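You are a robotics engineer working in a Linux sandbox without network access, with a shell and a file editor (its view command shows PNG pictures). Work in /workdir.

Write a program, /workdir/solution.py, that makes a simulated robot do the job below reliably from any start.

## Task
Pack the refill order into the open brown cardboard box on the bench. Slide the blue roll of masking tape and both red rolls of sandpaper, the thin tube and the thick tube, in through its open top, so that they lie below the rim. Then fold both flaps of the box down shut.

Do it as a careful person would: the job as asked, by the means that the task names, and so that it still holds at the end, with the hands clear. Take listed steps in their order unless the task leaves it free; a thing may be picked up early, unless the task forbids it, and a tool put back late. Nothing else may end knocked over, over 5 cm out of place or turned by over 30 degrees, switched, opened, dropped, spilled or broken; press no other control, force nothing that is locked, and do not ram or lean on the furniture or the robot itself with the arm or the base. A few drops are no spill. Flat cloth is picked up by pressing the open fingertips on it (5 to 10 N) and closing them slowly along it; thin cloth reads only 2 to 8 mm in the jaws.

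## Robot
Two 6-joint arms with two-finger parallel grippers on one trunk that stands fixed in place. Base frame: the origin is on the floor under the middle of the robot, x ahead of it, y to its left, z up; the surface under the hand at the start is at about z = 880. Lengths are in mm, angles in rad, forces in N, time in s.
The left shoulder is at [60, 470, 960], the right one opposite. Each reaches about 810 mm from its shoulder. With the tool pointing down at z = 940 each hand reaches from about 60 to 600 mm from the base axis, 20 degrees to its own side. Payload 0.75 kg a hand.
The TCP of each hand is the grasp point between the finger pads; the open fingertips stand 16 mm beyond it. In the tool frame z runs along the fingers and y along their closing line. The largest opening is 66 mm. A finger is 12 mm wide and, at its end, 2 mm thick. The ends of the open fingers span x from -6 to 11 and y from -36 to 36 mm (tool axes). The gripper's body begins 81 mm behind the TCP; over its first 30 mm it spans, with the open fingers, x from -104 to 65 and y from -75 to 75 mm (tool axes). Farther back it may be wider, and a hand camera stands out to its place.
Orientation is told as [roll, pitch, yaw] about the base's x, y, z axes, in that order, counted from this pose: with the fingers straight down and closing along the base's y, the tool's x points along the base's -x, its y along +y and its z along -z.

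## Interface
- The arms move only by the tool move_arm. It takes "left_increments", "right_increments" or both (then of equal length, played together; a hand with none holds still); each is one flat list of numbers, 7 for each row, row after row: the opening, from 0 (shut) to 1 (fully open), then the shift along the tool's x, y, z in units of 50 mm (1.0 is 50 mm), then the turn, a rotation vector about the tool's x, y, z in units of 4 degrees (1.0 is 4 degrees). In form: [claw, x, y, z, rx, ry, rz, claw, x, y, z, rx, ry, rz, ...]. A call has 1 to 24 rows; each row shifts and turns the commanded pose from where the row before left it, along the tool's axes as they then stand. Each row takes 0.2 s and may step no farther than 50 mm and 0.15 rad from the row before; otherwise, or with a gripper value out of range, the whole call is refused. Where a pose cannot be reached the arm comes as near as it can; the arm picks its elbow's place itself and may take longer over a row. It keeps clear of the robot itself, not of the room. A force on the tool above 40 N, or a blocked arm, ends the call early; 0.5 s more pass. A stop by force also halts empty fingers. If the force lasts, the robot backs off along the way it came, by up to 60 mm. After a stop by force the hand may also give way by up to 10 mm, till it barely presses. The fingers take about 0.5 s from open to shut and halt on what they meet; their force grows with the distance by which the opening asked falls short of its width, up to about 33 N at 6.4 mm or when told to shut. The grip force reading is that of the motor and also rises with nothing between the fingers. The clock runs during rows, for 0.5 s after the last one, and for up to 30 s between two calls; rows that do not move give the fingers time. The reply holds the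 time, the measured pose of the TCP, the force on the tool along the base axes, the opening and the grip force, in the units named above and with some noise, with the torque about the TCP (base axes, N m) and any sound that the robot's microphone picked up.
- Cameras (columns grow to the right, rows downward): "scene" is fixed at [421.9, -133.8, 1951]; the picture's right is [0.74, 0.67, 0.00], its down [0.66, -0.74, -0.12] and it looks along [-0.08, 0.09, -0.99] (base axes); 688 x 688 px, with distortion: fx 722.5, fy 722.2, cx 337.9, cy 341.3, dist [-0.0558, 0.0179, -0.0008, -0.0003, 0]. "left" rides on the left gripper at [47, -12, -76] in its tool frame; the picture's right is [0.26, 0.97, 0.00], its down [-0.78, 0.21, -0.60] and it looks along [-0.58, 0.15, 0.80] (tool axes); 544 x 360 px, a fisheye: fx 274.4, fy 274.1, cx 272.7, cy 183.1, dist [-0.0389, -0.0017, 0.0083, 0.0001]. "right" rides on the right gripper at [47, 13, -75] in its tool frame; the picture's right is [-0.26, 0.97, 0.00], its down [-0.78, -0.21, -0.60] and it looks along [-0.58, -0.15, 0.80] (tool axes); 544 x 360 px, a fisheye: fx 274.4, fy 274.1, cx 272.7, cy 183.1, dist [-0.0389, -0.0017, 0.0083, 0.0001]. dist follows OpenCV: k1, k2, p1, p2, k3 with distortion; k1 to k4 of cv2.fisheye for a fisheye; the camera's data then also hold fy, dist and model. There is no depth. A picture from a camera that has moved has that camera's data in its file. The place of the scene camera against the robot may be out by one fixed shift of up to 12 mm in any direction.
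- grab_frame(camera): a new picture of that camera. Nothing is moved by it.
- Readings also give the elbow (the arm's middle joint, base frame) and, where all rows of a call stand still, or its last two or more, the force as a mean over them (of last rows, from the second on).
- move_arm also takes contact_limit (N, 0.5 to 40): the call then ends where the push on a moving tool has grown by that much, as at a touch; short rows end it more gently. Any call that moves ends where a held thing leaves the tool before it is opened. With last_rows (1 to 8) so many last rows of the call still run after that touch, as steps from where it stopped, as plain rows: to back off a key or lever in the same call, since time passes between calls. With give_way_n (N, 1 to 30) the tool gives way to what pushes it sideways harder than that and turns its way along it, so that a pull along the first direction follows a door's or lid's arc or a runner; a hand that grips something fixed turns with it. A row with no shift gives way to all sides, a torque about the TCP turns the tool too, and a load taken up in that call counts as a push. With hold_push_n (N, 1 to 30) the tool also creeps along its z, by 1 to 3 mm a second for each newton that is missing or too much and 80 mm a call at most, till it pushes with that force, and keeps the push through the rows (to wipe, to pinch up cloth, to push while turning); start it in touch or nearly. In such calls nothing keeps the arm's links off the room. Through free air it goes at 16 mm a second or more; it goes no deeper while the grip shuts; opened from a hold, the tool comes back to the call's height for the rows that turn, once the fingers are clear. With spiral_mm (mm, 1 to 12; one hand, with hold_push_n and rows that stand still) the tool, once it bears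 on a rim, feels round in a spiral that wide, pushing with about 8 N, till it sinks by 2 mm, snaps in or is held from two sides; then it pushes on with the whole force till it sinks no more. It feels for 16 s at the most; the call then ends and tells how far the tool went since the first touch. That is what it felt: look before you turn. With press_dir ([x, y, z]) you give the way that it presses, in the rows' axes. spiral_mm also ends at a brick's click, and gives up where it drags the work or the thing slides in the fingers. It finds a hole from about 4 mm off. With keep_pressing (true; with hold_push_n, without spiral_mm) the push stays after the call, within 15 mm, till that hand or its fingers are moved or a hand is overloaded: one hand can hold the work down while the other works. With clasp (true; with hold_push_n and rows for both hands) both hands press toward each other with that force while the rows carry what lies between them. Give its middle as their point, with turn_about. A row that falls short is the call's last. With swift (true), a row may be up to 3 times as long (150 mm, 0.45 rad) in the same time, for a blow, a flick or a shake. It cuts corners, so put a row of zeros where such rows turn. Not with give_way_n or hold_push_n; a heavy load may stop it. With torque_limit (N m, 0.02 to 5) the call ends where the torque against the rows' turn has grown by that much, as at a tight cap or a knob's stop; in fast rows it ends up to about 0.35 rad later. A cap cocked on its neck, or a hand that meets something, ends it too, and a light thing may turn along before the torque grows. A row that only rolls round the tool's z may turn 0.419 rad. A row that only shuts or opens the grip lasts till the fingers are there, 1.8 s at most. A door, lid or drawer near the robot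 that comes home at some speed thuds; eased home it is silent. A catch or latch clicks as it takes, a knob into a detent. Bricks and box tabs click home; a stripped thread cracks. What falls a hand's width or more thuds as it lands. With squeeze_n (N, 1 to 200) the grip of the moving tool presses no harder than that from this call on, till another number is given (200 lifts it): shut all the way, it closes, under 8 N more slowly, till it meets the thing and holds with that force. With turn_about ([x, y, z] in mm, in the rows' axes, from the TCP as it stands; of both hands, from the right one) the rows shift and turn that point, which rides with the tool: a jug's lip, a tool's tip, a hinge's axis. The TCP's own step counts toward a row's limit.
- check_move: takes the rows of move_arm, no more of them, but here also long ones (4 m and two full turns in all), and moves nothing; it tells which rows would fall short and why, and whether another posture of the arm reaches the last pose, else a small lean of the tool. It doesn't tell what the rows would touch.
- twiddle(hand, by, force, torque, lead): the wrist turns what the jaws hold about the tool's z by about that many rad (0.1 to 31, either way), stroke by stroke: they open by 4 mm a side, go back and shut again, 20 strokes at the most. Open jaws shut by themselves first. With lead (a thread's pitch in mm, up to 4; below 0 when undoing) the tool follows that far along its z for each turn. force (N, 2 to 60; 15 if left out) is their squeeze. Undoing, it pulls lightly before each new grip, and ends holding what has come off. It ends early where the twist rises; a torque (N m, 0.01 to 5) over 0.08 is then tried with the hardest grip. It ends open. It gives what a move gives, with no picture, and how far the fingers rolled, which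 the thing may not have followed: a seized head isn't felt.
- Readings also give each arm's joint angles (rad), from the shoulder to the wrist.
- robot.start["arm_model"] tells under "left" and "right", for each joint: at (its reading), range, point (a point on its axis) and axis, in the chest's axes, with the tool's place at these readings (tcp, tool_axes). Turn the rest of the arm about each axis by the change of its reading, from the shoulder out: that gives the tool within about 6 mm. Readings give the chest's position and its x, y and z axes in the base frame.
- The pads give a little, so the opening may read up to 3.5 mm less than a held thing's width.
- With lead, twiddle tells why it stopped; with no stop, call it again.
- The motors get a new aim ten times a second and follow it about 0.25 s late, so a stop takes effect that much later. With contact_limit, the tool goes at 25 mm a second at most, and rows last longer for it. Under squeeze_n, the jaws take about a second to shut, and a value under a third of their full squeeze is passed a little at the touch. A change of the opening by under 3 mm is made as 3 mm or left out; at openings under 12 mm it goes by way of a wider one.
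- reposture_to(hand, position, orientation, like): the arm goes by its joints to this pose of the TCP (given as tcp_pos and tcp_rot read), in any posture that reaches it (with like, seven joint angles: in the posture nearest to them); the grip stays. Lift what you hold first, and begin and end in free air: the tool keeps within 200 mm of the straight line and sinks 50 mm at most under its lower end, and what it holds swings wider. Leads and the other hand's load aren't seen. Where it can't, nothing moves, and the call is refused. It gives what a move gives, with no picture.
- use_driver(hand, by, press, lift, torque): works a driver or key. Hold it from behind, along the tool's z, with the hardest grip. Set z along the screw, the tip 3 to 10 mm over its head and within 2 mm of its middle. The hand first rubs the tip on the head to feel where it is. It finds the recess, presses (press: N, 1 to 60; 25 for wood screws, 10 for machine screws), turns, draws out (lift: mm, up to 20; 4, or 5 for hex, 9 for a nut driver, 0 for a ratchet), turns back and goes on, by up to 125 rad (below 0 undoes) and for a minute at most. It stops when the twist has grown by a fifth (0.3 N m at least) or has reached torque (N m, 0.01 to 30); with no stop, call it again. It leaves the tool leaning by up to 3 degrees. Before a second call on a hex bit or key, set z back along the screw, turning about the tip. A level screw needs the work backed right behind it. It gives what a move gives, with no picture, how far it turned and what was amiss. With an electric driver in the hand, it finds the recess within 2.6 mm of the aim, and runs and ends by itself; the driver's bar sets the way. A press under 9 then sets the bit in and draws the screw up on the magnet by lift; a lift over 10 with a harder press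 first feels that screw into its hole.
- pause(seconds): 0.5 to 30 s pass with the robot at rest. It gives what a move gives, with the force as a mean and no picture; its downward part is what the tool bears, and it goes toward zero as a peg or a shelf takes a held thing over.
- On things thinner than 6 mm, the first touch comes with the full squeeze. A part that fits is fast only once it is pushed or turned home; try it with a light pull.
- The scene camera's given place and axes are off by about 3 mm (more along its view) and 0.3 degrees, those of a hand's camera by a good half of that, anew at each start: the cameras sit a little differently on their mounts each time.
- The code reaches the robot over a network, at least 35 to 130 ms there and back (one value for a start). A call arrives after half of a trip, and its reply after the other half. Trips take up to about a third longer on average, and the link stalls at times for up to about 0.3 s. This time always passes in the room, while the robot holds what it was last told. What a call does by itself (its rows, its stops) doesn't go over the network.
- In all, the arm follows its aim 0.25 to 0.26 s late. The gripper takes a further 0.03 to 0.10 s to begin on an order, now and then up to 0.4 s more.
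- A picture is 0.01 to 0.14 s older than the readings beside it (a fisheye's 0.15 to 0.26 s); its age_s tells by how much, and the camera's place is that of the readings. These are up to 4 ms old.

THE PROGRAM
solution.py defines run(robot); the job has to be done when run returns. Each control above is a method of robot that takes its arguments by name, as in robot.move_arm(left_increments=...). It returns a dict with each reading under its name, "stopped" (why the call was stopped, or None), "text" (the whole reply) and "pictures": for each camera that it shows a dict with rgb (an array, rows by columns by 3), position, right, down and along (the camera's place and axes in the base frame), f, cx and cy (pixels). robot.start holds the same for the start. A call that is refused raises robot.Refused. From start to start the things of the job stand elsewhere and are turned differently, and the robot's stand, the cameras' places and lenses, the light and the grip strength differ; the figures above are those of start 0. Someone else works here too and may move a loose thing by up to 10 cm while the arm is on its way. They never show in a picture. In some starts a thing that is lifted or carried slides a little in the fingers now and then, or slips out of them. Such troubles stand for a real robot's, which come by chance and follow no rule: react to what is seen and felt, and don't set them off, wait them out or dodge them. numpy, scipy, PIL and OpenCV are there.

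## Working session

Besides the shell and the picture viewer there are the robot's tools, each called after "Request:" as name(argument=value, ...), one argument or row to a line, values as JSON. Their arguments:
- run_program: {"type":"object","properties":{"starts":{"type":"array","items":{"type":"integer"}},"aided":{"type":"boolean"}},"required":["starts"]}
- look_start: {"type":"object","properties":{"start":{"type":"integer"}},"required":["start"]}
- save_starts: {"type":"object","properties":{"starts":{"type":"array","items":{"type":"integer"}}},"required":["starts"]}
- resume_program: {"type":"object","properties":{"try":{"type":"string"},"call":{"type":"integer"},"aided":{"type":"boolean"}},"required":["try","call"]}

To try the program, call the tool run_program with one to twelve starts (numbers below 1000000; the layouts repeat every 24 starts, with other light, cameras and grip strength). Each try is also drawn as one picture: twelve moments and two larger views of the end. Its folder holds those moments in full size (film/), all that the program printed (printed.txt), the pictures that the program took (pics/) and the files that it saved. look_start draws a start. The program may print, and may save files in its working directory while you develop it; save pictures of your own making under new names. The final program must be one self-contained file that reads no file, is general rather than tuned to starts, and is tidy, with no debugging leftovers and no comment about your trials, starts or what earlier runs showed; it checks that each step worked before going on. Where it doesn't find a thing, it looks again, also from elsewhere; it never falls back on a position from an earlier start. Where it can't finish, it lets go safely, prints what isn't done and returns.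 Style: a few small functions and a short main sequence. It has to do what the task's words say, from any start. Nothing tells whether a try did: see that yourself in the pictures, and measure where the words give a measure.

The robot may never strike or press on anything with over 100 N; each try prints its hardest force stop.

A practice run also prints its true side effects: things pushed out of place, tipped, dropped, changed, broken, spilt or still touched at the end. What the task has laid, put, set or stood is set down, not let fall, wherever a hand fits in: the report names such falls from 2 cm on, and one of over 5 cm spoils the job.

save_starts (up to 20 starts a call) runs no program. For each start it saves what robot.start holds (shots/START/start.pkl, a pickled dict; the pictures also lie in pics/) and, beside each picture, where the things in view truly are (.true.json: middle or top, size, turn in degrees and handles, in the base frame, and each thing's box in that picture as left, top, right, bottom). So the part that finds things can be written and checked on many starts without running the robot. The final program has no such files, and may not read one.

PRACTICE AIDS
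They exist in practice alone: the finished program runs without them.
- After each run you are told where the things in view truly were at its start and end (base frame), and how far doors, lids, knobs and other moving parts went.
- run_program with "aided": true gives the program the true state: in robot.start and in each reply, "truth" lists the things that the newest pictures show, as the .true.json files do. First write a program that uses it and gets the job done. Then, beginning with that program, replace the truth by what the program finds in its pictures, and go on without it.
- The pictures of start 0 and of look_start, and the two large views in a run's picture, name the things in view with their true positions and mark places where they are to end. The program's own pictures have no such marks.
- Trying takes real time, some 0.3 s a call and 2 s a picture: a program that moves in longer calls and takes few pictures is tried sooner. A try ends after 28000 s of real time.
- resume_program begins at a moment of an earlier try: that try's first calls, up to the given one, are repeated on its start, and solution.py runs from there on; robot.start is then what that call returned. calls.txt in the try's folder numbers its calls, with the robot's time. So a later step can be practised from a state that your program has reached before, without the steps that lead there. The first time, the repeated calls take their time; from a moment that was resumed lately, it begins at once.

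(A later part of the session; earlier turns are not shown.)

```bash
cd /workdir && ls -la . src dev && wc -l src/*.py && cat src/1_geometry.py
```

```text
.:
total 68
drwxr-xr-x  8 agent agent  4096 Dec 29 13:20 .
drwxr-xr-x 22 root  root   4096 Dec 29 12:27 ..
drwxr-xr-x  2 agent agent  4096 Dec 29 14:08 dev
drwxr-xr-x  2 agent agent  4096 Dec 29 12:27 pics
drwxr-xr-x 10 agent agent  4096 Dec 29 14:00 runs
drwxr-xr-x 82 agent agent  4096 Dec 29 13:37 shots
-rw-r--r--  1 agent agent 35613 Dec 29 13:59 solution.py
drwxr-xr-x  2 agent agent  4096 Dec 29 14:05 src
drwxr-xr-x  3 agent agent  4096 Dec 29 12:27 start0

dev:
total 18796
drwxr-xr-x 2 agent agent    4096 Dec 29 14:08 .
drwxr-xr-x 8 agent agent    4096 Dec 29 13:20 ..
-rw-r--r-- 1 agent agent    2416 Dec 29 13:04 base.py
-rw-r--r-- 1 agent agent     731 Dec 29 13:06 cam.py
-rw-r--r-- 1 agent agent     856 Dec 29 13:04 e1.py
-rw-r--r-- 1 agent agent    1925 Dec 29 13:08 e2.py
-rw-r--r-- 1 agent agent    2358 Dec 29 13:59 e3.py
-rw-r--r-- 1 agent agent    3977 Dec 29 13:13 fit.py
-rw-r--r-- 1 agent agent    3168 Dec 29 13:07 kin.py
-rw-r--r-- 1 agent agent 4077218 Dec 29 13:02 m0.png
-rw-r--r-- 1 agent agent 4085436 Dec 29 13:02 m1.png
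-rw-r--r-- 1 agent agent 3998695 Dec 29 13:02 m2.png
-rw-r--r-- 1 agent agent 4278479 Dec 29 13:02 m3.png
-rw-r--r-- 1 agent agent    1516 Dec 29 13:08 mv.py
-rw-r--r-- 1 agent agent    1190 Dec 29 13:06 t1.py
-rw-r--r-- 1 agent agent     568 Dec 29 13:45 t10.py
-rw-r--r-- 1 agent agent     270 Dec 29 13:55 t11.py
-rw-r--r-- 1 agent agent     847 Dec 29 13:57 t12.py
-rw-r--r-- 1 agent agent    1294 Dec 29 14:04 t13.py
-rw-r--r-- 1 agent agent    2085 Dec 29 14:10 t14.py
-rw-r--r-- 1 agent agent    2204 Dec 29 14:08 t15.py
-rw-r--r-- 1 agent agent    1839 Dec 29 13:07 t2.py
-rw-r--r-- 1 agent agent     959 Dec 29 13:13 t3.py
-rw-r--r-- 1 agent agent    2229 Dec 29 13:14 t4.py
-rw-r--r-- 1 agent agent    1272 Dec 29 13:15 t5.py
-rw-r--r-- 1 agent agent    2072 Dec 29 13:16 t6.py
-rw-r--r-- 1 agent agent     885 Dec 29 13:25 t7.py
-rw-r--r-- 1 agent agent     833 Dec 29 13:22 t8.py
-rw-r--r-- 1 agent agent     897 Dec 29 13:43 t9.py
-rw-r--r-- 1 agent agent     461 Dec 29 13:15 truth.py
-rw-r--r-- 1 agent agent 2690177 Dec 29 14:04 z.png

src:
total 64
drwxr-xr-x 2 agent agent  4096 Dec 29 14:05 .
drwxr-xr-x 8 agent agent  4096 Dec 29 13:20 ..
-rw-r--r-- 1 agent agent  9119 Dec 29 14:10 1_geometry.py
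-rw-r--r-- 1 agent agent 17368 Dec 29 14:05 2_vision.py
-rw-r--r-- 1 agent agent  9199 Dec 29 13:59 3_arm.py
-rw-r--r-- 1 agent agent 11210 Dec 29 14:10 4_plan.py
  227 src/1_geometry.py
  327 src/2_vision.py
  178 src/3_arm.py
  212 src/4_plan.py
  944 total
"""Pack the tape roll and both sanding sleeves into the cardboard box, then fold its flaps shut.

The scene camera finds the box, the things and the clutter. Each arm measures its own joint errors
by looking at the box. Grasps, set-downs and paths are searched for against a model of the hand,
and the hand camera checks each of them from close by. Lengths are in mm, angles in rad, and
poses are 4 x 4 matrices in the base frame.
"""
from dataclasses import dataclass, replace
from functools import cached_property
from itertools import combinations

import cv2
import numpy as np
from scipy import ndimage
from scipy.spatial import KDTree
from scipy.spatial.transform import Rotation

BENCH = 880.0
HALF_X, HALF_Y, RIM, WALL, FLAP = 100.0, 130.0, 100.0, 3.5, 100.0
FRONT, BACK = 0, 1
X, Y, Z = 0, 1, 2
RNG = np.random.default_rng(0)


class Setback(Exception):
    """A step did not work out; the robot has to look again before it goes on."""


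# ------------------------------------------------------------------ geometry

def turn(axis, angle):
    angle = np.asarray(angle, float)
    i, j = (axis + 1) % 3, (axis + 2) % 3
    pose = np.tile(np.eye(4), angle.shape + (1, 1))
    pose[..., i, i] = pose[..., j, j] = np.cos(angle)
    pose[..., j, i], pose[..., i, j] = np.sin(angle), -np.sin(angle)
    return pose


def shift(x=0.0, y=0.0, z=0.0):
    offset = np.stack(np.broadcast_arrays(x, y, z), -1)
    pose = np.tile(np.eye(4), offset.shape[:-1] + (1, 1))
    pose[..., :3, 3] = offset
    return pose


def nudge(step):
    """The pose of a shift and a rotation vector, six numbers."""
    pose = shift(step[..., 0], step[..., 1], step[..., 2])
    pose[..., :3, :3] = Rotation.from_rotvec(step[..., 3:]).as_matrix()
    return pose


def step_between(start, end):
    """The shift and rotation vector from one pose to another, in the axes of the first."""
    change = inverse(start) @ end
    return np.concatenate([origin(change), Rotation.from_matrix(change[..., :3, :3]).as_rotvec()], -1)


def inverse(pose):
    return np.linalg.inv(pose)


def origin(pose):
    return pose[..., :3, 3]


def carry(pose, points):
    return points @ np.swapaxes(pose[..., :3, :3], -1, -2) + origin(pose)[..., None, :]


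def length(vectors):
    return np.sqrt(np.einsum('...i,...i', vectors, vectors))


def is_lying(pose):
    return abs(pose[Z, Z]) < 0.7


def block_distance(*beyond):
    """Signed distance from a block, given how far a point lies beyond it along each axis."""
    outside = np.sqrt(sum(np.maximum(b, 0) ** 2 for b in beyond))
    return outside + np.minimum(np.maximum.reduce(beyond), 0)


def search(score, samples, rounds=10, elite=30, brood=12, bounds=(-np.inf, np.inf)):
    """Evolve the samples toward the highest score(samples, progress); returns the best and its score."""
    jitter = samples.std(0)
    for progress in np.linspace(0, 1, rounds):
        values = score(samples, progress)
        order = np.argsort(-values)[:elite]
        best, value = samples[order], values[order[0]]
        count = len(best) * brood
        drift = (best[RNG.integers(len(best), size=count)] - best[RNG.integers(len(best), size=count)])
        noise = RNG.normal(size=drift.shape) * jitter * 0.25 * 0.04 ** progress
        children = np.repeat(best, brood, 0) + drift * RNG.uniform(0, 0.7, (count, 1)) + noise
        samples = np.clip(np.vstack([best, children]), *bounds)
    return best[0], value


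def minimise(cost, mean, spread, rounds=45, count=80):
    """The least cost near the mean and its parameters, by drawing from an adapting normal distribution."""
    covariance, least, best = np.diag(np.square(spread)), np.inf, mean
    weights = np.log((count // 4 + 0.5) / np.arange(1, count // 4 + 1))
    weights /= weights.sum()
    for _ in range(rounds):
        samples = np.vstack([best, RNG.multivariate_normal(mean, covariance, count)])
        costs = cost(samples)
        order = np.argsort(costs)[:len(weights)]
        least, best, steps = costs[order[0]], samples[order[0]], samples[order] - mean
        mean = mean + weights @ steps
        covariance = 0.75 * covariance + 0.25 * steps.T * weights @ steps + 0.1 * np.outer(*[weights @ steps] * 2)
    return least, best


# ------------------------------------------------------------------ the box and the things

def hinge(flap, angle):
    """A flap's axes in the box's: x runs from the hinge to the free edge, z out of its outer face."""
    return turn(Z, np.pi * flap) @ shift(-HALF_X - 1, 0, RIM + 2) @ turn(Y, -angle)


@dataclass(frozen=True)
class Box:
    """Its pose lies in the middle of its bottom, x toward the back flap; shut flaps are at angle 0."""
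    pose: np.ndarray
    flaps: tuple

    def hinge(self, flap):
        return hinge(flap, self.flaps[flap])

    def panels(self):
        """The walls and flaps as (pose in the box's axes, half sizes)."""
        inset = WALL / 2
        walls = [(shift(s * (HALF_X - inset), 0, RIM / 2), (inset, HALF_Y, RIM / 2)) for s in (-1, 1)]
        walls += [(shift(0, s * (HALF_Y - inset), RIM / 2), (HALF_X, inset, RIM / 2)) for s in (-1, 1)]
        return walls + [(self.hinge(f) @ shift(FLAP / 2), (FLAP / 2, HALF_Y, 1.0)) for f in (FRONT, BACK)]

    def hides(self, points, eye):
        hidden = np.zeros(points.shape[:-1], bool)
        for pose, half in self.panels():
            local = inverse(self.pose @ pose)
            start = carry(local, points)
            way = carry(local, eye[None]) - start + 1e-9
            middle, reach = -start / way, np.abs((np.array(half) - 0.3) / way)
            enter, leave = (middle - reach).max(-1), (middle + reach).min(-1)
            hidden |= (enter < leave) & (enter > 0) & (enter < 1)
        return hidden

    def wall_distance(self, points):
        x, y, z = np.moveaxis(carry(inverse(self.pose), points), -1, 0)
        ring = block_distance(np.abs(x) - HALF_X + WALL / 2, np.abs(y) - HALF_Y + WALL / 2)
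        return block_distance(np.abs(ring) - WALL / 2, z - RIM)

    def flap_distance(self, flap, points):
        x, y, z = np.moveaxis(carry(inverse(self.pose @ self.hinge(flap)), points), -1, 0)
        return block_distance(np.abs(x - FLAP / 2) - FLAP / 2, np.abs(y) - HALF_Y, np.abs(z) - 1.5)

    def distance(self, points):
        return np.minimum.reduce([self.wall_distance(points)] + [self.flap_distance(f, points) for f in (FRONT, BACK)])

    def body_edges(self):
        edges = []
        for inset in (0.0, WALL):
            corners = np.array([[1, 1], [1, -1], [-1, -1], [-1, 1]]) * [HALF_X - inset, HALF_Y - inset]
            for a, b in zip(corners, np.roll(corners, 1, 0)):
                edges += [([*a, inset], [*b, inset]), ([*a, RIM], [*b, RIM]), ([*a, inset], [*a, RIM])]
        return carry(self.pose, np.array(edges))

    def flap_edges(self, flap):
        corners = np.array([[3, -1, 0], [FLAP, -1, 0], [FLAP, 1, 0], [3, 1, 0]]) * [1, HALF_Y, 1]
        return carry(self.pose @ self.hinge(flap), np.stack([corners[:-1], corners[1:]], 1))

    def edges(self):
        return np.concatenate([self.body_edges(), self.flap_edges(FRONT), self.flap_edges(BACK)])

    def with_flap(self, flap, angle):
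        return replace(self, flaps=tuple(angle if f == flap else self.flaps[f] for f in (FRONT, BACK)))


@dataclass(frozen=True)
class Thing:
    """A round thing; its pose lies in its middle, z along its axis. The jaws close on its width."""
    name: str
    colour: str
    radius: float
    height: float
    width: float
    opening: float
    squeeze: float

    @property
    def is_ring(self):
        return self.width < self.radius

    def distance(self, pose, points):
        x, y, z = np.moveaxis(carry(inverse(pose), points), -1, 0)
        out = np.hypot(x, y) - self.radius
        if self.is_ring:
            out = np.abs(out + self.width / 2) - self.width / 2
        return block_distance(out, np.abs(z) - self.height / 2)

    def extent(self, pose, direction):
        """How far it reaches from its middle along a unit direction."""
        along = np.abs(pose[..., :3, Z] @ direction)
        return along * self.height / 2 + np.sqrt(np.maximum(1 - along ** 2, 0)) * self.radius

    def resting(self, x, y, yaw, lying, floor=BENCH):
        level = floor + (self.radius if lying else self.height / 2)
        return shift(x, y, level) @ turn(Z, yaw) @ turn(Y, np.pi / 2 * lying)

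    def balls(self):
        """Spheres (x, y, z, radius) that fill it."""
        if self.is_ring:
            around, size = np.linspace(0, 2 * np.pi, 16, endpoint=False), self.height / 2
            return np.array([[(self.radius - size) * np.cos(a), (self.radius - size) * np.sin(a), 0, size]
                             for a in around])
        end = self.height / 2 - self.radius / 2
        return np.array([[0, 0, z, self.radius] for z in np.linspace(-end, end, 7)])


TAPE = Thing('the roll of masking tape', 'blue', 56.0, 25.0, 18.0, 50.0, 25.0)
THIN = Thing('the thin sandpaper tube', 'red', 13.0, 115.0, 26.0, 56.0, 14.0)
THICK = Thing('the thick sandpaper tube', 'red', 20.0, 115.0, 40.0, 66.0, 14.0)
THINGS = (TAPE, THIN, THICK)
```

```bash
cd /workdir && cat src/2_vision.py
```

```text
# ------------------------------------------------------------------ pictures

DIRECTIONS = 18


class View:
    """A picture, its camera's pose and the colour maps that the fits work on."""

    def __init__(self, picture, correction=np.eye(4)):
        self.picture = picture
        axes = np.array([picture['right'], picture['down'], picture['along']]).T
        self.pose = shift(*picture['position'])
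        self.pose[:3, :3] = Rotation.from_matrix(axes).as_matrix()
        self.pose = correction @ self.pose
        smooth = cv2.GaussianBlur(picture['rgb'].astype(np.float32), (0, 0), 1.0)
        self.logs = np.log(smooth + 10)
        red, green, blue = np.moveaxis(self.logs, -1, 0)
        self.yellow = green - blue
        self.maps = {'red': np.clip((red - green - 0.8 * self.yellow - 0.03) / 0.3, 0, 1),
                     'blue': np.clip((blue - red + 0.25) / 0.7, 0, 1)}
        self.warm = cv2.GaussianBlur(red - blue, (0, 0), 1.0)
        self.robot = (np.abs(self.warm) < 0.22) & (smooth.max(-1) < 105)

    @property
    def eye(self):
        return origin(self.pose)

    def pixels(self, points):
        x, y, z = np.moveaxis(carry(inverse(self.pose), points), -1, 0)
        k = self.picture['dist']
        if self.picture['model'] == 'fisheye':
            off = np.hypot(x, y) + 1e-9
            angle = np.arctan2(off, z)
            scale = angle * np.polyval([k[3], k[2], k[1], k[0], 1], angle ** 2) / off
            u, v = x * scale, y * scale
        else:
            x, y = x / z, y / z
            off = x * x + y * y
            scale = np.polyval([k[4], k[1], k[0], 1], off)
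            u = x * scale + 2 * k[2] * x * y + k[3] * (off + 2 * x * x)
            v = y * scale + 2 * k[3] * x * y + k[2] * (off + 2 * y * y)
        return np.stack([self.picture['f'] * u + self.picture['cx'], self.picture['fy'] * v + self.picture['cy']], -1)

    @cached_property
    def clear(self):
        solid = cv2.morphologyEx(self.robot.astype(np.float32), cv2.MORPH_OPEN, np.ones((5, 5)))
        return 1 - cv2.dilate(solid, np.ones((7, 7)))

    def less_wood(self, values):
        """A map less its usual value on the bench's wood."""
        bench = self.pixels(np.mgrid[330:800:6, -450:450:6, BENCH:BENCH + 1].reshape(3, -1).T)
        return values - np.median(sample(values, bench)[sample(self.warm, bench) > 0.35])

    @cached_property
    def cardboard(self):
        """From 1 where the colour is a little redder than the bench's wood to -1 where it is not."""
        red, green, _ = np.moveaxis(self.logs, -1, 0)
        hue = self.less_wood(cv2.GaussianBlur(red - 0.95 * green - 0.45 * self.yellow, (0, 0), 1.0))
        telling = self.clear * (hue < 0.17) * (self.maps['blue'] < 0.5)
        return np.clip((hue - 0.027) / 0.015, -1, 1) * telling

    @cached_property
    def edge_distances(self):
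        """For each of some directions, how far every pixel is from a sharp edge that runs that way."""
        red, green, _ = np.moveaxis(self.logs, -1, 0)
        hue = cv2.GaussianBlur(red - green - 0.8 * self.yellow, (0, 0), 1.0)
        layers = np.dstack([self.logs, 5 * hue * np.clip(green - 3.8, 0, 1)])
        gx, gy = cv2.Sobel(layers, -1, 1, 0) / 8, cv2.Sobel(layers, -1, 0, 1) / 8
        tensor = cv2.GaussianBlur(np.dstack([(gx * gx - gy * gy).mean(-1), (2 * gx * gy).mean(-1)]), (0, 0), 0.6)
        strength, angle = np.sqrt(length(tensor)), np.arctan2(tensor[..., 1], tensor[..., 0]) / 2
        shading = (gx * cv2.GaussianBlur(gx, (0, 0), 4.0) + gy * cv2.GaussianBlur(gy, (0, 0), 4.0)).mean(-1)
        grid = np.moveaxis(np.indices(angle.shape)[::-1], 0, -1)
        normal = np.dstack([np.cos(angle), np.sin(angle)])
        crest = np.maximum(sample(strength, grid + normal), sample(strength, grid - normal))
        edge = (strength >= crest) & (strength ** 2 - np.abs(shading) > 0.011 * strength) & (self.clear > 0)
        maps = []
        for direction in np.arange(DIRECTIONS) * np.pi / DIRECTIONS:
            chosen = (edge & (np.abs(np.cos(angle - direction)) > 0.975)).astype(np.uint8)
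            _, labels, stats, _ = cv2.connectedComponentsWithStats(chosen)
            chosen[stats[labels, cv2.CC_STAT_AREA] < 7] = 0
            maps.append(np.pad(cv2.distanceTransform(1 - chosen, cv2.DIST_L2, 5), 1, constant_values=99))
        return np.minimum(maps, 99)

    def edge_distance(self, pixels, normals):
        maps = self.edge_distances
        direction = np.round(np.arctan2(normals[..., 1], normals[..., 0]) / np.pi * DIRECTIONS) % DIRECTIONS
        u, v = np.clip(pixels[..., 0] + 1, 0, maps.shape[2] - 1), np.clip(pixels[..., 1] + 1, 0, maps.shape[1] - 1)
        return sample(maps.reshape(-1, maps.shape[2]), np.stack([u, v + direction * maps.shape[1]], -1))


def sample(image, pixels):
    """The image's values at pixels of any shape; zero outside it."""
    flat = pixels.reshape(-1, 2).astype(np.float32)
    grid = np.pad(flat, ((0, -len(flat) % 1000), (0, 0))).reshape(-1, 1000, 2)
    values = cv2.remap(image, grid, None, cv2.INTER_LINEAR)
    return values.reshape((-1,) + image.shape[2:])[:len(flat)].reshape(pixels.shape[:-1] + image.shape[2:])


def across(vectors):
    return np.stack([-vectors[..., 1], vectors[..., 0]], -1) / (length(vectors)[..., None] + 1e-9)


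# ------------------------------------------------------------------ finding the box

def edge_points(edges, spacing=8.0):
    """Points along the edges, and for each the step to the next."""
    spans = edges[:, 1] - edges[:, 0]
    counts = np.ceil(length(spans) / spacing).astype(int)
    steps = np.repeat(spans / counts[:, None], counts, 0)
    places = np.concatenate([np.arange(count) + 0.5 for count in counts])
    return np.repeat(edges[:, 0], counts, 0) + places[:, None] * steps, steps


def seen_edge_points(view, box, edges):
    """The edge points that the box does not hide, with their normals and weights in the picture."""
    points, steps = edge_points(edges)
    seen = ~box.hides(points + 4 * (view.eye - points) / length(view.eye - points)[:, None], view.eye)
    points, steps = points[seen], steps[seen]
    along = view.pixels(points + steps / 2) - view.pixels(points - steps / 2)
    return points, across(along), np.minimum(length(along) / 8, 1.5)


def closeness(distance, tolerance):
    return 1 / (1 + (distance / tolerance) ** 2)


def fit_box(view, box, edges, motion, covariance):
    """The parameters for which motion(parameters) lays the box's edges on those of the picture.

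    Also returns the information that the picture holds on them and the share of edges matched.
    """
    points, normals, weights = seen_edge_points(view, box, edges)
    prior, size = inverse(covariance), len(covariance)

    def pixels(parameters):
        return view.pixels(carry(motion(parameters), points))

    def score(parameters, progress):
        near = closeness(view.edge_distance(pixels(parameters), normals), 6 * 0.25 ** progress)
        return near @ weights - 0.4 * np.sum(parameters @ prior * parameters, 1)

    best, _ = search(score, RNG.multivariate_normal(np.zeros(size), covariance, 3000), rounds=10)
    for _ in range(8):
        now = pixels(best)
        slopes = np.sum((pixels(best + 1e-3 * np.eye(size)) - now) * normals, -1).T / 1e-3
        behind, here, ahead = (view.edge_distance(now + side * normals, normals) for side in (-1, 0, 1))
        miss = np.maximum(here, 1) * (behind - ahead) / 2
        trust = weights * closeness(here, 1.5) ** 2 / 4
        information = slopes.T * trust @ slopes
        best = best + np.linalg.solve(information + prior, slopes.T @ (trust * miss) - prior @ best)
    in_view = weights * sample(view.clear, now)
    return best, information, in_view @ closeness(here, 2.0) / (in_view.sum() + 10)


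def flap_support(view, box, flap, rim):
    """How well the flap's outline lies on edges other than the rim's, with none across its face."""
    lines = np.array([[[x, -HALF_Y + 10, 0], [x, HALF_Y - 10, 0]] for x in np.linspace(10, FLAP - 8, 12)])
    points, normals, weights = seen_edge_points(view, box, box.flap_edges(flap))
    pixels = view.pixels(points)
    weights = weights * sample(view.clear, pixels) * (rim.query(pixels)[0] > 2)
    support = weights @ (closeness(view.edge_distance(pixels, normals), 1.5) - 0.3)
    points, normals, weights = seen_edge_points(view, box, carry(box.pose @ box.hinge(flap), lines))
    face = view.pixels(points)
    weights = weights * (rim.query(face)[0] > 5) * (KDTree(pixels).query(face)[0] > 6)
    return support - 0.3 * weights @ (view.edge_distance(face, normals) < 1.5)


def fit_flaps(views, box, scene=False):
    rims = [KDTree(view.pixels(edge_points(box.body_edges()[1::3], 2.0)[0])) for view in views]
    for flap in (FRONT, BACK):
        tried = [box.with_flap(flap, angle) for angle in np.radians(np.arange(0, 171, 2.5))]
        support = np.array([sum(flap_support(view, b, flap, rim) for view, rim in zip(views, rims)) for b in tried])
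        if scene:
            support += cover(views[0], box.pose + np.zeros((len(tried), 1, 1)), np.array([b.flaps for b in tried])) / 20
        box = tried[np.argmax(support)]
    return box


def slid(box, change):
    return box.pose @ shift(change[..., 0], change[..., 1]) @ turn(Z, change[..., 2])


def settle_box(view, box, edges, spread=(6.0, 6.0, 0.04)):
    """The box slid along the bench to where the picture shows it, and the share of edges matched."""
    change, _, share = fit_box(view, box, edges, lambda c: slid(box, c) @ inverse(box.pose), np.diag(spread) ** 2)
    return replace(box, pose=slid(box, change)), share


def cover(view, poses, flaps):
    """For many poses and flap angles, the area of cardboard in the box's silhouette less that of others."""
    corners = np.array([[1, 1, 0], [1, -1, 0], [-1, -1, 0], [-1, 1, 0]]) * [HALF_X, HALF_Y, 0]
    flap = corners * [FLAP / HALF_X / 2, 1, 0] + [FLAP / 2, 0, 0]
    parts = [carry(poses, np.vstack([corners, corners + [0, 0, RIM]]))]
    parts += [carry(poses @ hinge(f, flaps[:, f]), flap) for f in (FRONT, BACK)]
    parts = [np.round(view.pixels(part) * 8).astype(np.int32) for part in parts]
    areas = []
    for outlines in zip(*parts):
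        low, high = np.clip(np.percentile(np.vstack(outlines), [0, 100], 0) // 8 + [[0], [2]], 0, None).astype(int)
        window = view.cardboard[low[1]:high[1], low[0]:high[0]]
        mask = np.zeros(window.shape, np.uint8)
        for points in outlines:
            cv2.fillConvexPoly(mask, cv2.convexHull(points - np.int32(8 * low)), 1, shift=3)
        areas.append(np.sum(window * mask))
    return np.array(areas)


def rim_candidates(view, count=6):
    """Poses on the bench at which the picture shows a rectangle like the rim round cardboard."""
    points, steps = edge_points(Box(np.eye(4), (0.0, 0.0)).body_edges()[1:12:3], 20.0)
    spots = np.mgrid[330:780:5, -350:350:5, BENCH:BENCH + 1].reshape(3, -1).T
    filled = sample(cv2.blur(view.cardboard, (81, 81)), view.pixels(spots + [0, 0, RIM]))
    spots = spots[np.argsort(-filled)[:1000]]
    poses = (shift(*spots.T)[:, None] @ turn(Z, np.radians(np.arange(-90, 90, 3)))).reshape(-1, 4, 4)
    pixels = view.pixels(carry(poses, points))
    normals = across(view.pixels(carry(poses, points + steps)) - pixels)
    inside = sample(view.cardboard, view.pixels(carry(poses, points * [0.93, 0.93, 1])))
    support = np.mean(closeness(view.edge_distance(pixels, normals), 3.0) + inside / 2, 1)
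    chosen = []
    for pose in poses[np.argsort(-support)[:500]]:
        if len(chosen) < count and all(length(origin(pose) - origin(other)) > 8 for other in chosen):
            chosen.append(pose)
    return chosen


def find_box(view):
    """The box that fits the scene picture best, and the share of its edges matched."""
    fits = []
    for pose in rim_candidates(view):
        box = Box(pose, (np.pi / 2, np.pi / 2))
        box, _ = settle_box(view, box, box.body_edges()[1::3], (2.0, 2.0, 0.02))
        box = fit_flaps([view], box, scene=True)
        box, share = settle_box(view, box, box.edges(), (2.0, 2.0, 0.02))
        fits.append((cover(view, box.pose[None], np.array([box.flaps]))[0] / 20 + 300 * share, box, share))
    _, box, share = max(fits, key=lambda fit: fit[0])
    return fit_flaps([view], box, scene=True), share


# ------------------------------------------------------------------ finding the things

def outline(thing, poses, eye, count=12):
    """Points round the silhouettes of the thing at many poses, as seen from the eye."""
    x, y, z = np.moveaxis(carry(inverse(poses), eye[None]), -1, 0)
    toward, tangent = np.arctan2(y, x), np.arccos(np.minimum(thing.radius / (np.hypot(x, y) + 1e-9), 1))
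    part = np.arange(count) / count
    angles, levels = [], []
    for end in (1, -1):
        sweep = np.where(end * z > thing.height / 2, 2 * (tangent - np.pi), 2 * tangent)
        angles += [toward + end * (sweep * part - tangent), toward + end * tangent + 0 * part]
        levels += [end + 0 * part, end * (1 - 2 * part)]
    angles, levels = np.concatenate(angles, -1), np.concatenate(levels) * thing.height / 2
    ring = thing.radius * np.cos(angles), thing.radius * np.sin(angles), levels + 0 * angles
    return carry(poses, np.stack(ring, -1))


def outline_match(view, box, thing, poses, reach):
    """For each pose, the shares of its outline that part the thing's colour from others, and in view."""
    points = outline(thing, poses, view.eye)
    corners = view.pixels(points)
    sides = np.roll(corners, -1, 1) - corners
    middles, inward = corners + sides / 2, across(sides)
    inward *= np.sign(np.sum(inward * (middles.mean(1, keepdims=True) - middles), (1, 2)))[:, None, None]
    weights = length(sides) / length(sides).sum(1, keepdims=True) * ~box.hides(points, view.eye)
    colour = view.maps[thing.colour]
    in_view = np.maximum(colour > 0.5, ~view.robot).astype(np.float32)
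    layers = np.dstack([colour, in_view])
    matched = visible = 0
    for pixels in (reach, 2 * reach):
        inner, outer = sample(layers, middles + pixels * inward), sample(layers, middles - pixels * inward)
        known = weights * inner[..., 1] * outer[..., 1] / 2
        matched, visible = matched + np.sum(known * (inner - outer)[..., 0], 1), visible + known.sum(1)
    return matched, visible


def fit_thing(view, box, thing, posed, samples, cost=lambda parameters: 0, reach=8.0):
    """The pose posed(parameters) whose outline fits the picture best, and how well, from 0 to 1."""
    def score(parameters, progress):
        matched, visible = outline_match(view, box, thing, posed(parameters), reach * (1.2 / reach) ** progress)
        return matched - 0.25 * visible - cost(parameters)

    best, _ = search(score, samples, rounds=12, elite=20)
    pose = posed(best[None])
    matched, visible = outline_match(view, box, thing, pose, 2.0)
    return pose[0], matched[0] / max(visible[0], 0.3)


def find_thing(view, box, thing):
    """Where on the bench or in the box the thing rests, upright or lying; None if it is not seen."""
    grid = np.mgrid[270:850:4, -620:620:4].reshape(2, -1).T
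    fits = []
    for lying in (False, True):
        places = origin(thing.resting(*grid.T, 0.0, lying))
        spots = grid[sample(view.maps[thing.colour], view.pixels(places)) > 0.8]
        if len(spots) < 5:
            continue
        spread = thing.radius if thing.is_ring else 5.0
        samples = np.column_stack([RNG.choice(spots, 5000) + RNG.uniform(-spread, spread, (5000, 2)),
                                   RNG.uniform(0, np.pi, 5000)])
        fits.append(fit_thing(view, box, thing, lambda p: thing.resting(*p.T, lying), samples, reach=3.0))
    pose, quality = max(fits, key=lambda fit: fit[1], default=(None, 0))
    return pose, quality


class Clutter:
    """Whatever is grey in the scene picture, taken to be as high as its outline and its size allow."""
    CORNER, CELL, COUNTS, TALLEST = np.array([330.0, -800.0, BENCH]), 8.0, (72, 200, 32), 165.0

    def __init__(self, view, robot_balls):
        grey = np.uint8((view.less_wood(view.yellow) < -0.14) & (view.maps['red'] < 0.5) & (view.maps['blue'] < 0.7))
        for *centre, radius in robot_balls:
            size = (radius + 20) * view.picture['f'] / length(centre - view.eye)
            cv2.circle(grey, view.pixels(np.array([centre]))[0].astype(int).tolist(), int(size), 0, -1)
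        grey = cv2.morphologyEx(cv2.medianBlur(grey, 5), cv2.MORPH_OPEN, np.ones((7, 7)))
        cells = self.CORNER + self.CELL * np.moveaxis(np.indices(self.COUNTS), 0, -1)
        solid = sample(grey, np.clip(view.pixels(cells), 0, len(grey) - 1)) > 0
        solid = np.logical_and.accumulate(solid, axis=Z)
        girth = ndimage.maximum_filter(ndimage.distance_transform_edt(np.pad(solid[..., 0], 1))[1:-1, 1:-1], 21)
        solid &= cells[..., Z] - BENCH < np.minimum(2 * self.CELL * girth, self.TALLEST)[..., None]
        solid[..., 0] |= ~solid.any()
        self.distances = self.CELL * (ndimage.distance_transform_edt(~solid) - ndimage.distance_transform_edt(solid))

    def distance(self, points):
        place = (points - self.CORNER) / self.CELL
        inside = np.clip(place, 0, np.array(self.COUNTS) - 1)
        nearest = np.moveaxis(np.round(inside).astype(int), -1, 0)
        return self.distances[tuple(nearest)] + self.CELL * length(place - inside)
```

```bash
cd /workdir && cat src/3_arm.py
```

```text
# ------------------------------------------------------------------ the arms

UPPER_ARM, FOREARM, HAND, KINK = 305.85, 300.0, 199.8, 0.196
MAX_GAP, FINGERTIP = 66.0, 16.0
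DOWN = turn(Y, np.pi)
JOINT_LOW = np.array([-1.7, -1.5, 0.32, -2.95, 0.3, -2.95])
JOINT_HIGH = np.array([1.7, 1.35, 2.6, 2.95, 2.0, 2.95])
LIFT = np.array([0, -1.0, 0, 0, 0, 0])


def tool_axes(azimuth, tilt, roll=0.0):
    """Fingers that point down, leaned by the tilt toward the azimuth and rolled about themselves."""
    return turn(Z, azimuth) @ turn(Y, -tilt) @ DOWN @ turn(Z, roll)


def chain(shoulder, joints):
    """The poses of the forearm, at the elbow, and of the tool."""
    q = np.moveaxis(joints, -1, 0)
    forearm = shoulder @ turn(Z, q[0]) @ turn(Y, q[1]) @ shift(z=UPPER_ARM) @ turn(Y, q[2])
    return forearm, forearm @ shift(z=FOREARM) @ turn(Z, q[3]) @ turn(Y, q[4]) @ turn(Z, q[5]) @ shift(z=HAND)


def solve(shoulder, tool):
    """The joints for a tool pose; the elbow's bend is negative where it is out of reach."""
    x, y, z = np.moveaxis(origin(tool @ shift(z=-HAND)) - origin(shoulder), -1, 0)
    cosine = (x * x + y * y + z * z - UPPER_ARM ** 2 - FOREARM ** 2) / (2 * UPPER_ARM * FOREARM)
    bend = np.arccos(np.clip(cosine, -1, 1))
    waist = np.arctan2(y, x)
    pitch = np.arctan2(np.hypot(x, y), z) - np.arctan2(FOREARM * np.sin(bend), UPPER_ARM + FOREARM * np.cos(bend))
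    wrist = turn(Y, -pitch - bend) @ turn(Z, -waist) @ tool
    return np.stack([waist, pitch, bend - 3 * np.maximum(cosine - 1, 0), np.arctan2(wrist[..., 1, 2], wrist[..., 0, 2]),
                     np.arccos(np.clip(wrist[..., 2, 2], -1, 1)), np.arctan2(wrist[..., 2, 1], -wrist[..., 2, 0])], -1)


def strain(joints):
    """How far the joints are beyond their comfortable range, in which the wrist is never straight."""
    return np.sum(np.maximum(JOINT_LOW - joints, 0) + np.maximum(joints - JOINT_HIGH, 0), -1)


def finger_balls(gap):
    slices = [(14, 5, 0, 3), (2, 8, 0, 8), (-10, 13, 0, 14), (-24, 19, 1, 20), (-38, 25, 3, 25), (-50, 28, 4, 27),
              (-65, 20, 5, 27)]
    return np.array([[2 + u * (half - 0.4 * (outer - inner)), v * (gap + inner + outer) / 2, z, (outer - inner) / 2]
                     for z, half, inner, outer in slices for u in (-1, 1) for v in (-1, 1)])


def body_balls(side):
    rail = [[u * x, y, -88, 13] for y, x in [(-65, 13), (-45, 16), (-24, 20), (0, 22), (24, 20), (45, 16), (65, 13)]
            for u in (-1, 1)]
    mount = [[x, y, z, 13] for x, z in [(-100, -122), (-93, -104), (-70, -126), (-68, -112)] for y in (-12, 12)]
    camera = [[55, -12 * side, -82, 13], [40, 0, -88, 10], [-45, 0, -124, 15]]
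    return np.array(rail + mount + camera + [[0, 0, z, 36] for z in (-120, -145, -170, -200)], float)


def moved(pose, balls):
    """Spheres, as rows of x, y, z and radius, carried to one pose or to many."""
    centres = carry(pose, balls[:, :3])
    return np.concatenate([centres, np.broadcast_to(balls[:, 3:], centres.shape[:-1] + (1,))], -1)


class Arm:
    """Moves one arm by its joints, making up for their lag and for the errors of their readings."""

    def __init__(self, robot, name):
        self.robot, self.name, self.side = robot, name, 1 if name == 'left' else -1
        self.shoulder = shift(60, 470 * self.side, 960)
        self.errors = np.zeros(9)
        self.doubt = np.diag(np.concatenate([np.radians([1.2, 0.8, 1.2, 3, 2.5, 3]), [6, 6, 2]]) ** 2)
        self.lags = np.radians([[0.4, 1.8, 0.6, 0.5, -0.2, 0.4], [-0.4, 0.0, -0.8, -0.5, 0.8, -0.4]])
        self.opening, self.load, self.grasp = MAX_GAP, None, None
        self.read(robot.start)
        self.command = solve(self.shoulder, self.read_pose)

    def read(self, reply):
        angles = np.array(reply[f'{self.name}_joint angles'])[[0, 1, 3, 4, 5, 6]]
        self.reading = angles * [-self.side, 1, 1, -self.side, 1, -self.side] + [0, KINK, -KINK, 0, 0, 0]
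        self.read_pose = shift(*reply[f'{self.name}_tcp_pos']) @ DOWN
        self.read_pose[:3, :3] = Rotation.from_euler('xyz', reply[f'{self.name}_tcp_rot']).as_matrix() @ DOWN[:3, :3]
        self.gap, self.reply = reply[f'{self.name}_finger_gap'], reply

    @property
    def joints(self):
        return self.reading + self.errors[:6]

    def correction(self, errors):
        """What turns a pose as the arm reads it now into the true one, given these errors."""
        true = chain(shift(*np.moveaxis(errors[..., 6:], -1, 0)) @ self.shoulder, self.reading + errors[..., :6])[1]
        return true @ inverse(chain(self.shoulder, self.reading)[1])

    @property
    def pose(self):
        return self.correction(self.errors) @ self.read_pose

    def chain(self, joints):
        return chain(shift(*self.errors[6:]) @ self.shoulder, joints)

    def solve(self, tool):
        return solve(shift(*self.errors[6:]) @ self.shoulder, tool)

    def balls(self, joints, gap):
        """The spheres of the fingers, and those of the rest of the hand and the forearm."""
        forearm, tool = self.chain(joints)
        link = np.array([[0, 0, z, 40] for z in np.linspace(60, FOREARM - 30, 6)])
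        return moved(tool, finger_balls(gap)), np.concatenate([moved(tool, body_balls(self.side)), moved(forearm, link)], -2)

    def send(self, steps, **options):
        rows = np.column_stack([np.full(len(steps), self.opening / MAX_GAP), steps / np.repeat([50, np.radians(4)], 3)])
        self.read(self.robot.move_arm(**{f'{self.name}_increments': rows.ravel().tolist()}, **options))
        if self.reply['stopped']:
            reason = self.reply['stopped']
            self.read(self.robot.reposture_to(hand=self.name, position=self.reply[f'{self.name}_tcp_pos'],
                                              orientation=self.reply[f'{self.name}_tcp_rot'],
                                              like=self.reply[f'{self.name}_joint angles']))
            self.command = solve(self.shoulder, self.read_pose)
            raise Setback(f'the {self.name} arm was {reason}')

    def play(self, path):
        """Command these joints in turn, one for each row."""
        for first in range(0, len(path), 24):
            poses = chain(self.shoulder, np.vstack([self.command, path[first:first + 24]]))[1]
            self.command = path[first:first + 24][-1]
            self.send(step_between(poses[:-1], poses[1:]))

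    def between(self, start, end, pace, ease=True):
        """The joints for rows that step no farther than the pace, and least at the ends."""
        def part(count):
            share = np.linspace(0, 1, count + 1)[:, None]
            return start + (end - start) * (share - ease * np.sin(2 * np.pi * share) / 10)
        poses = chain(self.shoulder, part(40))[1]
        steps = step_between(poses[:-1], poses[1:])
        rate = max(length(steps[:, :3]).max() / pace, length(steps[:, 3:]).max() / min(0.14, pace / 200))
        return part(int(40 * rate) + 1)[1:]

    def go(self, goals, pace=40.0):
        """Go through these joints; each joint's command leads by the lag it last had on that way."""
        path, here, lag = [self.command[None]], self.reading, self.reading - self.command
        for goal in np.atleast_2d(goals) - self.errors[:6]:
            moving, way = np.abs(goal - here) > 0.003, (goal > here).astype(int)
            lag = np.where(moving, self.lags[way, range(6)], lag)
            path.append(self.between(path[-1][-1], here - lag, 45.0, ease=False))
            path.append(self.between(here - lag, goal - lag, pace))
            here = goal
        self.play(np.vstack(path[1:]))
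        seen = self.lags[way, range(6)]
        self.lags[way, range(6)] += moving * np.clip(self.reading - self.command - seen, -0.012, 0.012)

    def reach(self, tool, pace=20.0, within=2.0):
        """Go to the tool pose and correct the rest; returns by how much it is still missed."""
        for _ in range(3):
            self.go(self.solve(tool), pace)
            miss = length(origin(self.pose) - origin(tool))
            if miss < within:
                break
        return miss

    def grip(self, opening, **options):
        self.opening = opening
        self.send(np.zeros((1, 6)), **options)

    def look(self):
        self.read(self.robot.pause(seconds=0.5))
        return View(self.robot.grab_frame(camera=self.name)['pictures'][self.name], self.correction(self.errors))

    def calibrate(self, view, box):
        """Update the errors from a view of the box; returns the view set right and the share matched."""
        tool = self.pose
        tried = self.correction(self.errors + 1e-4 * np.eye(9)) @ self.read_pose
        slopes = step_between(tool, tried).T / 1e-4
        spread = slopes @ self.doubt @ slopes.T + np.diag(np.repeat([1.5, 0.006], 3) ** 2)
        step, information, share = fit_box(view, box, box.edges(), lambda s: tool @ inverse(tool @ nudge(s)), spread)
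        if share > 0.4:
            gain = self.doubt @ slopes.T @ inverse(spread)
            self.errors = self.errors + gain @ step
            self.doubt = self.doubt - gain @ (spread - inverse(inverse(spread) + information)) @ gain.T
        view.pose = tool @ nudge(step) @ inverse(tool) @ view.pose
        return share
```

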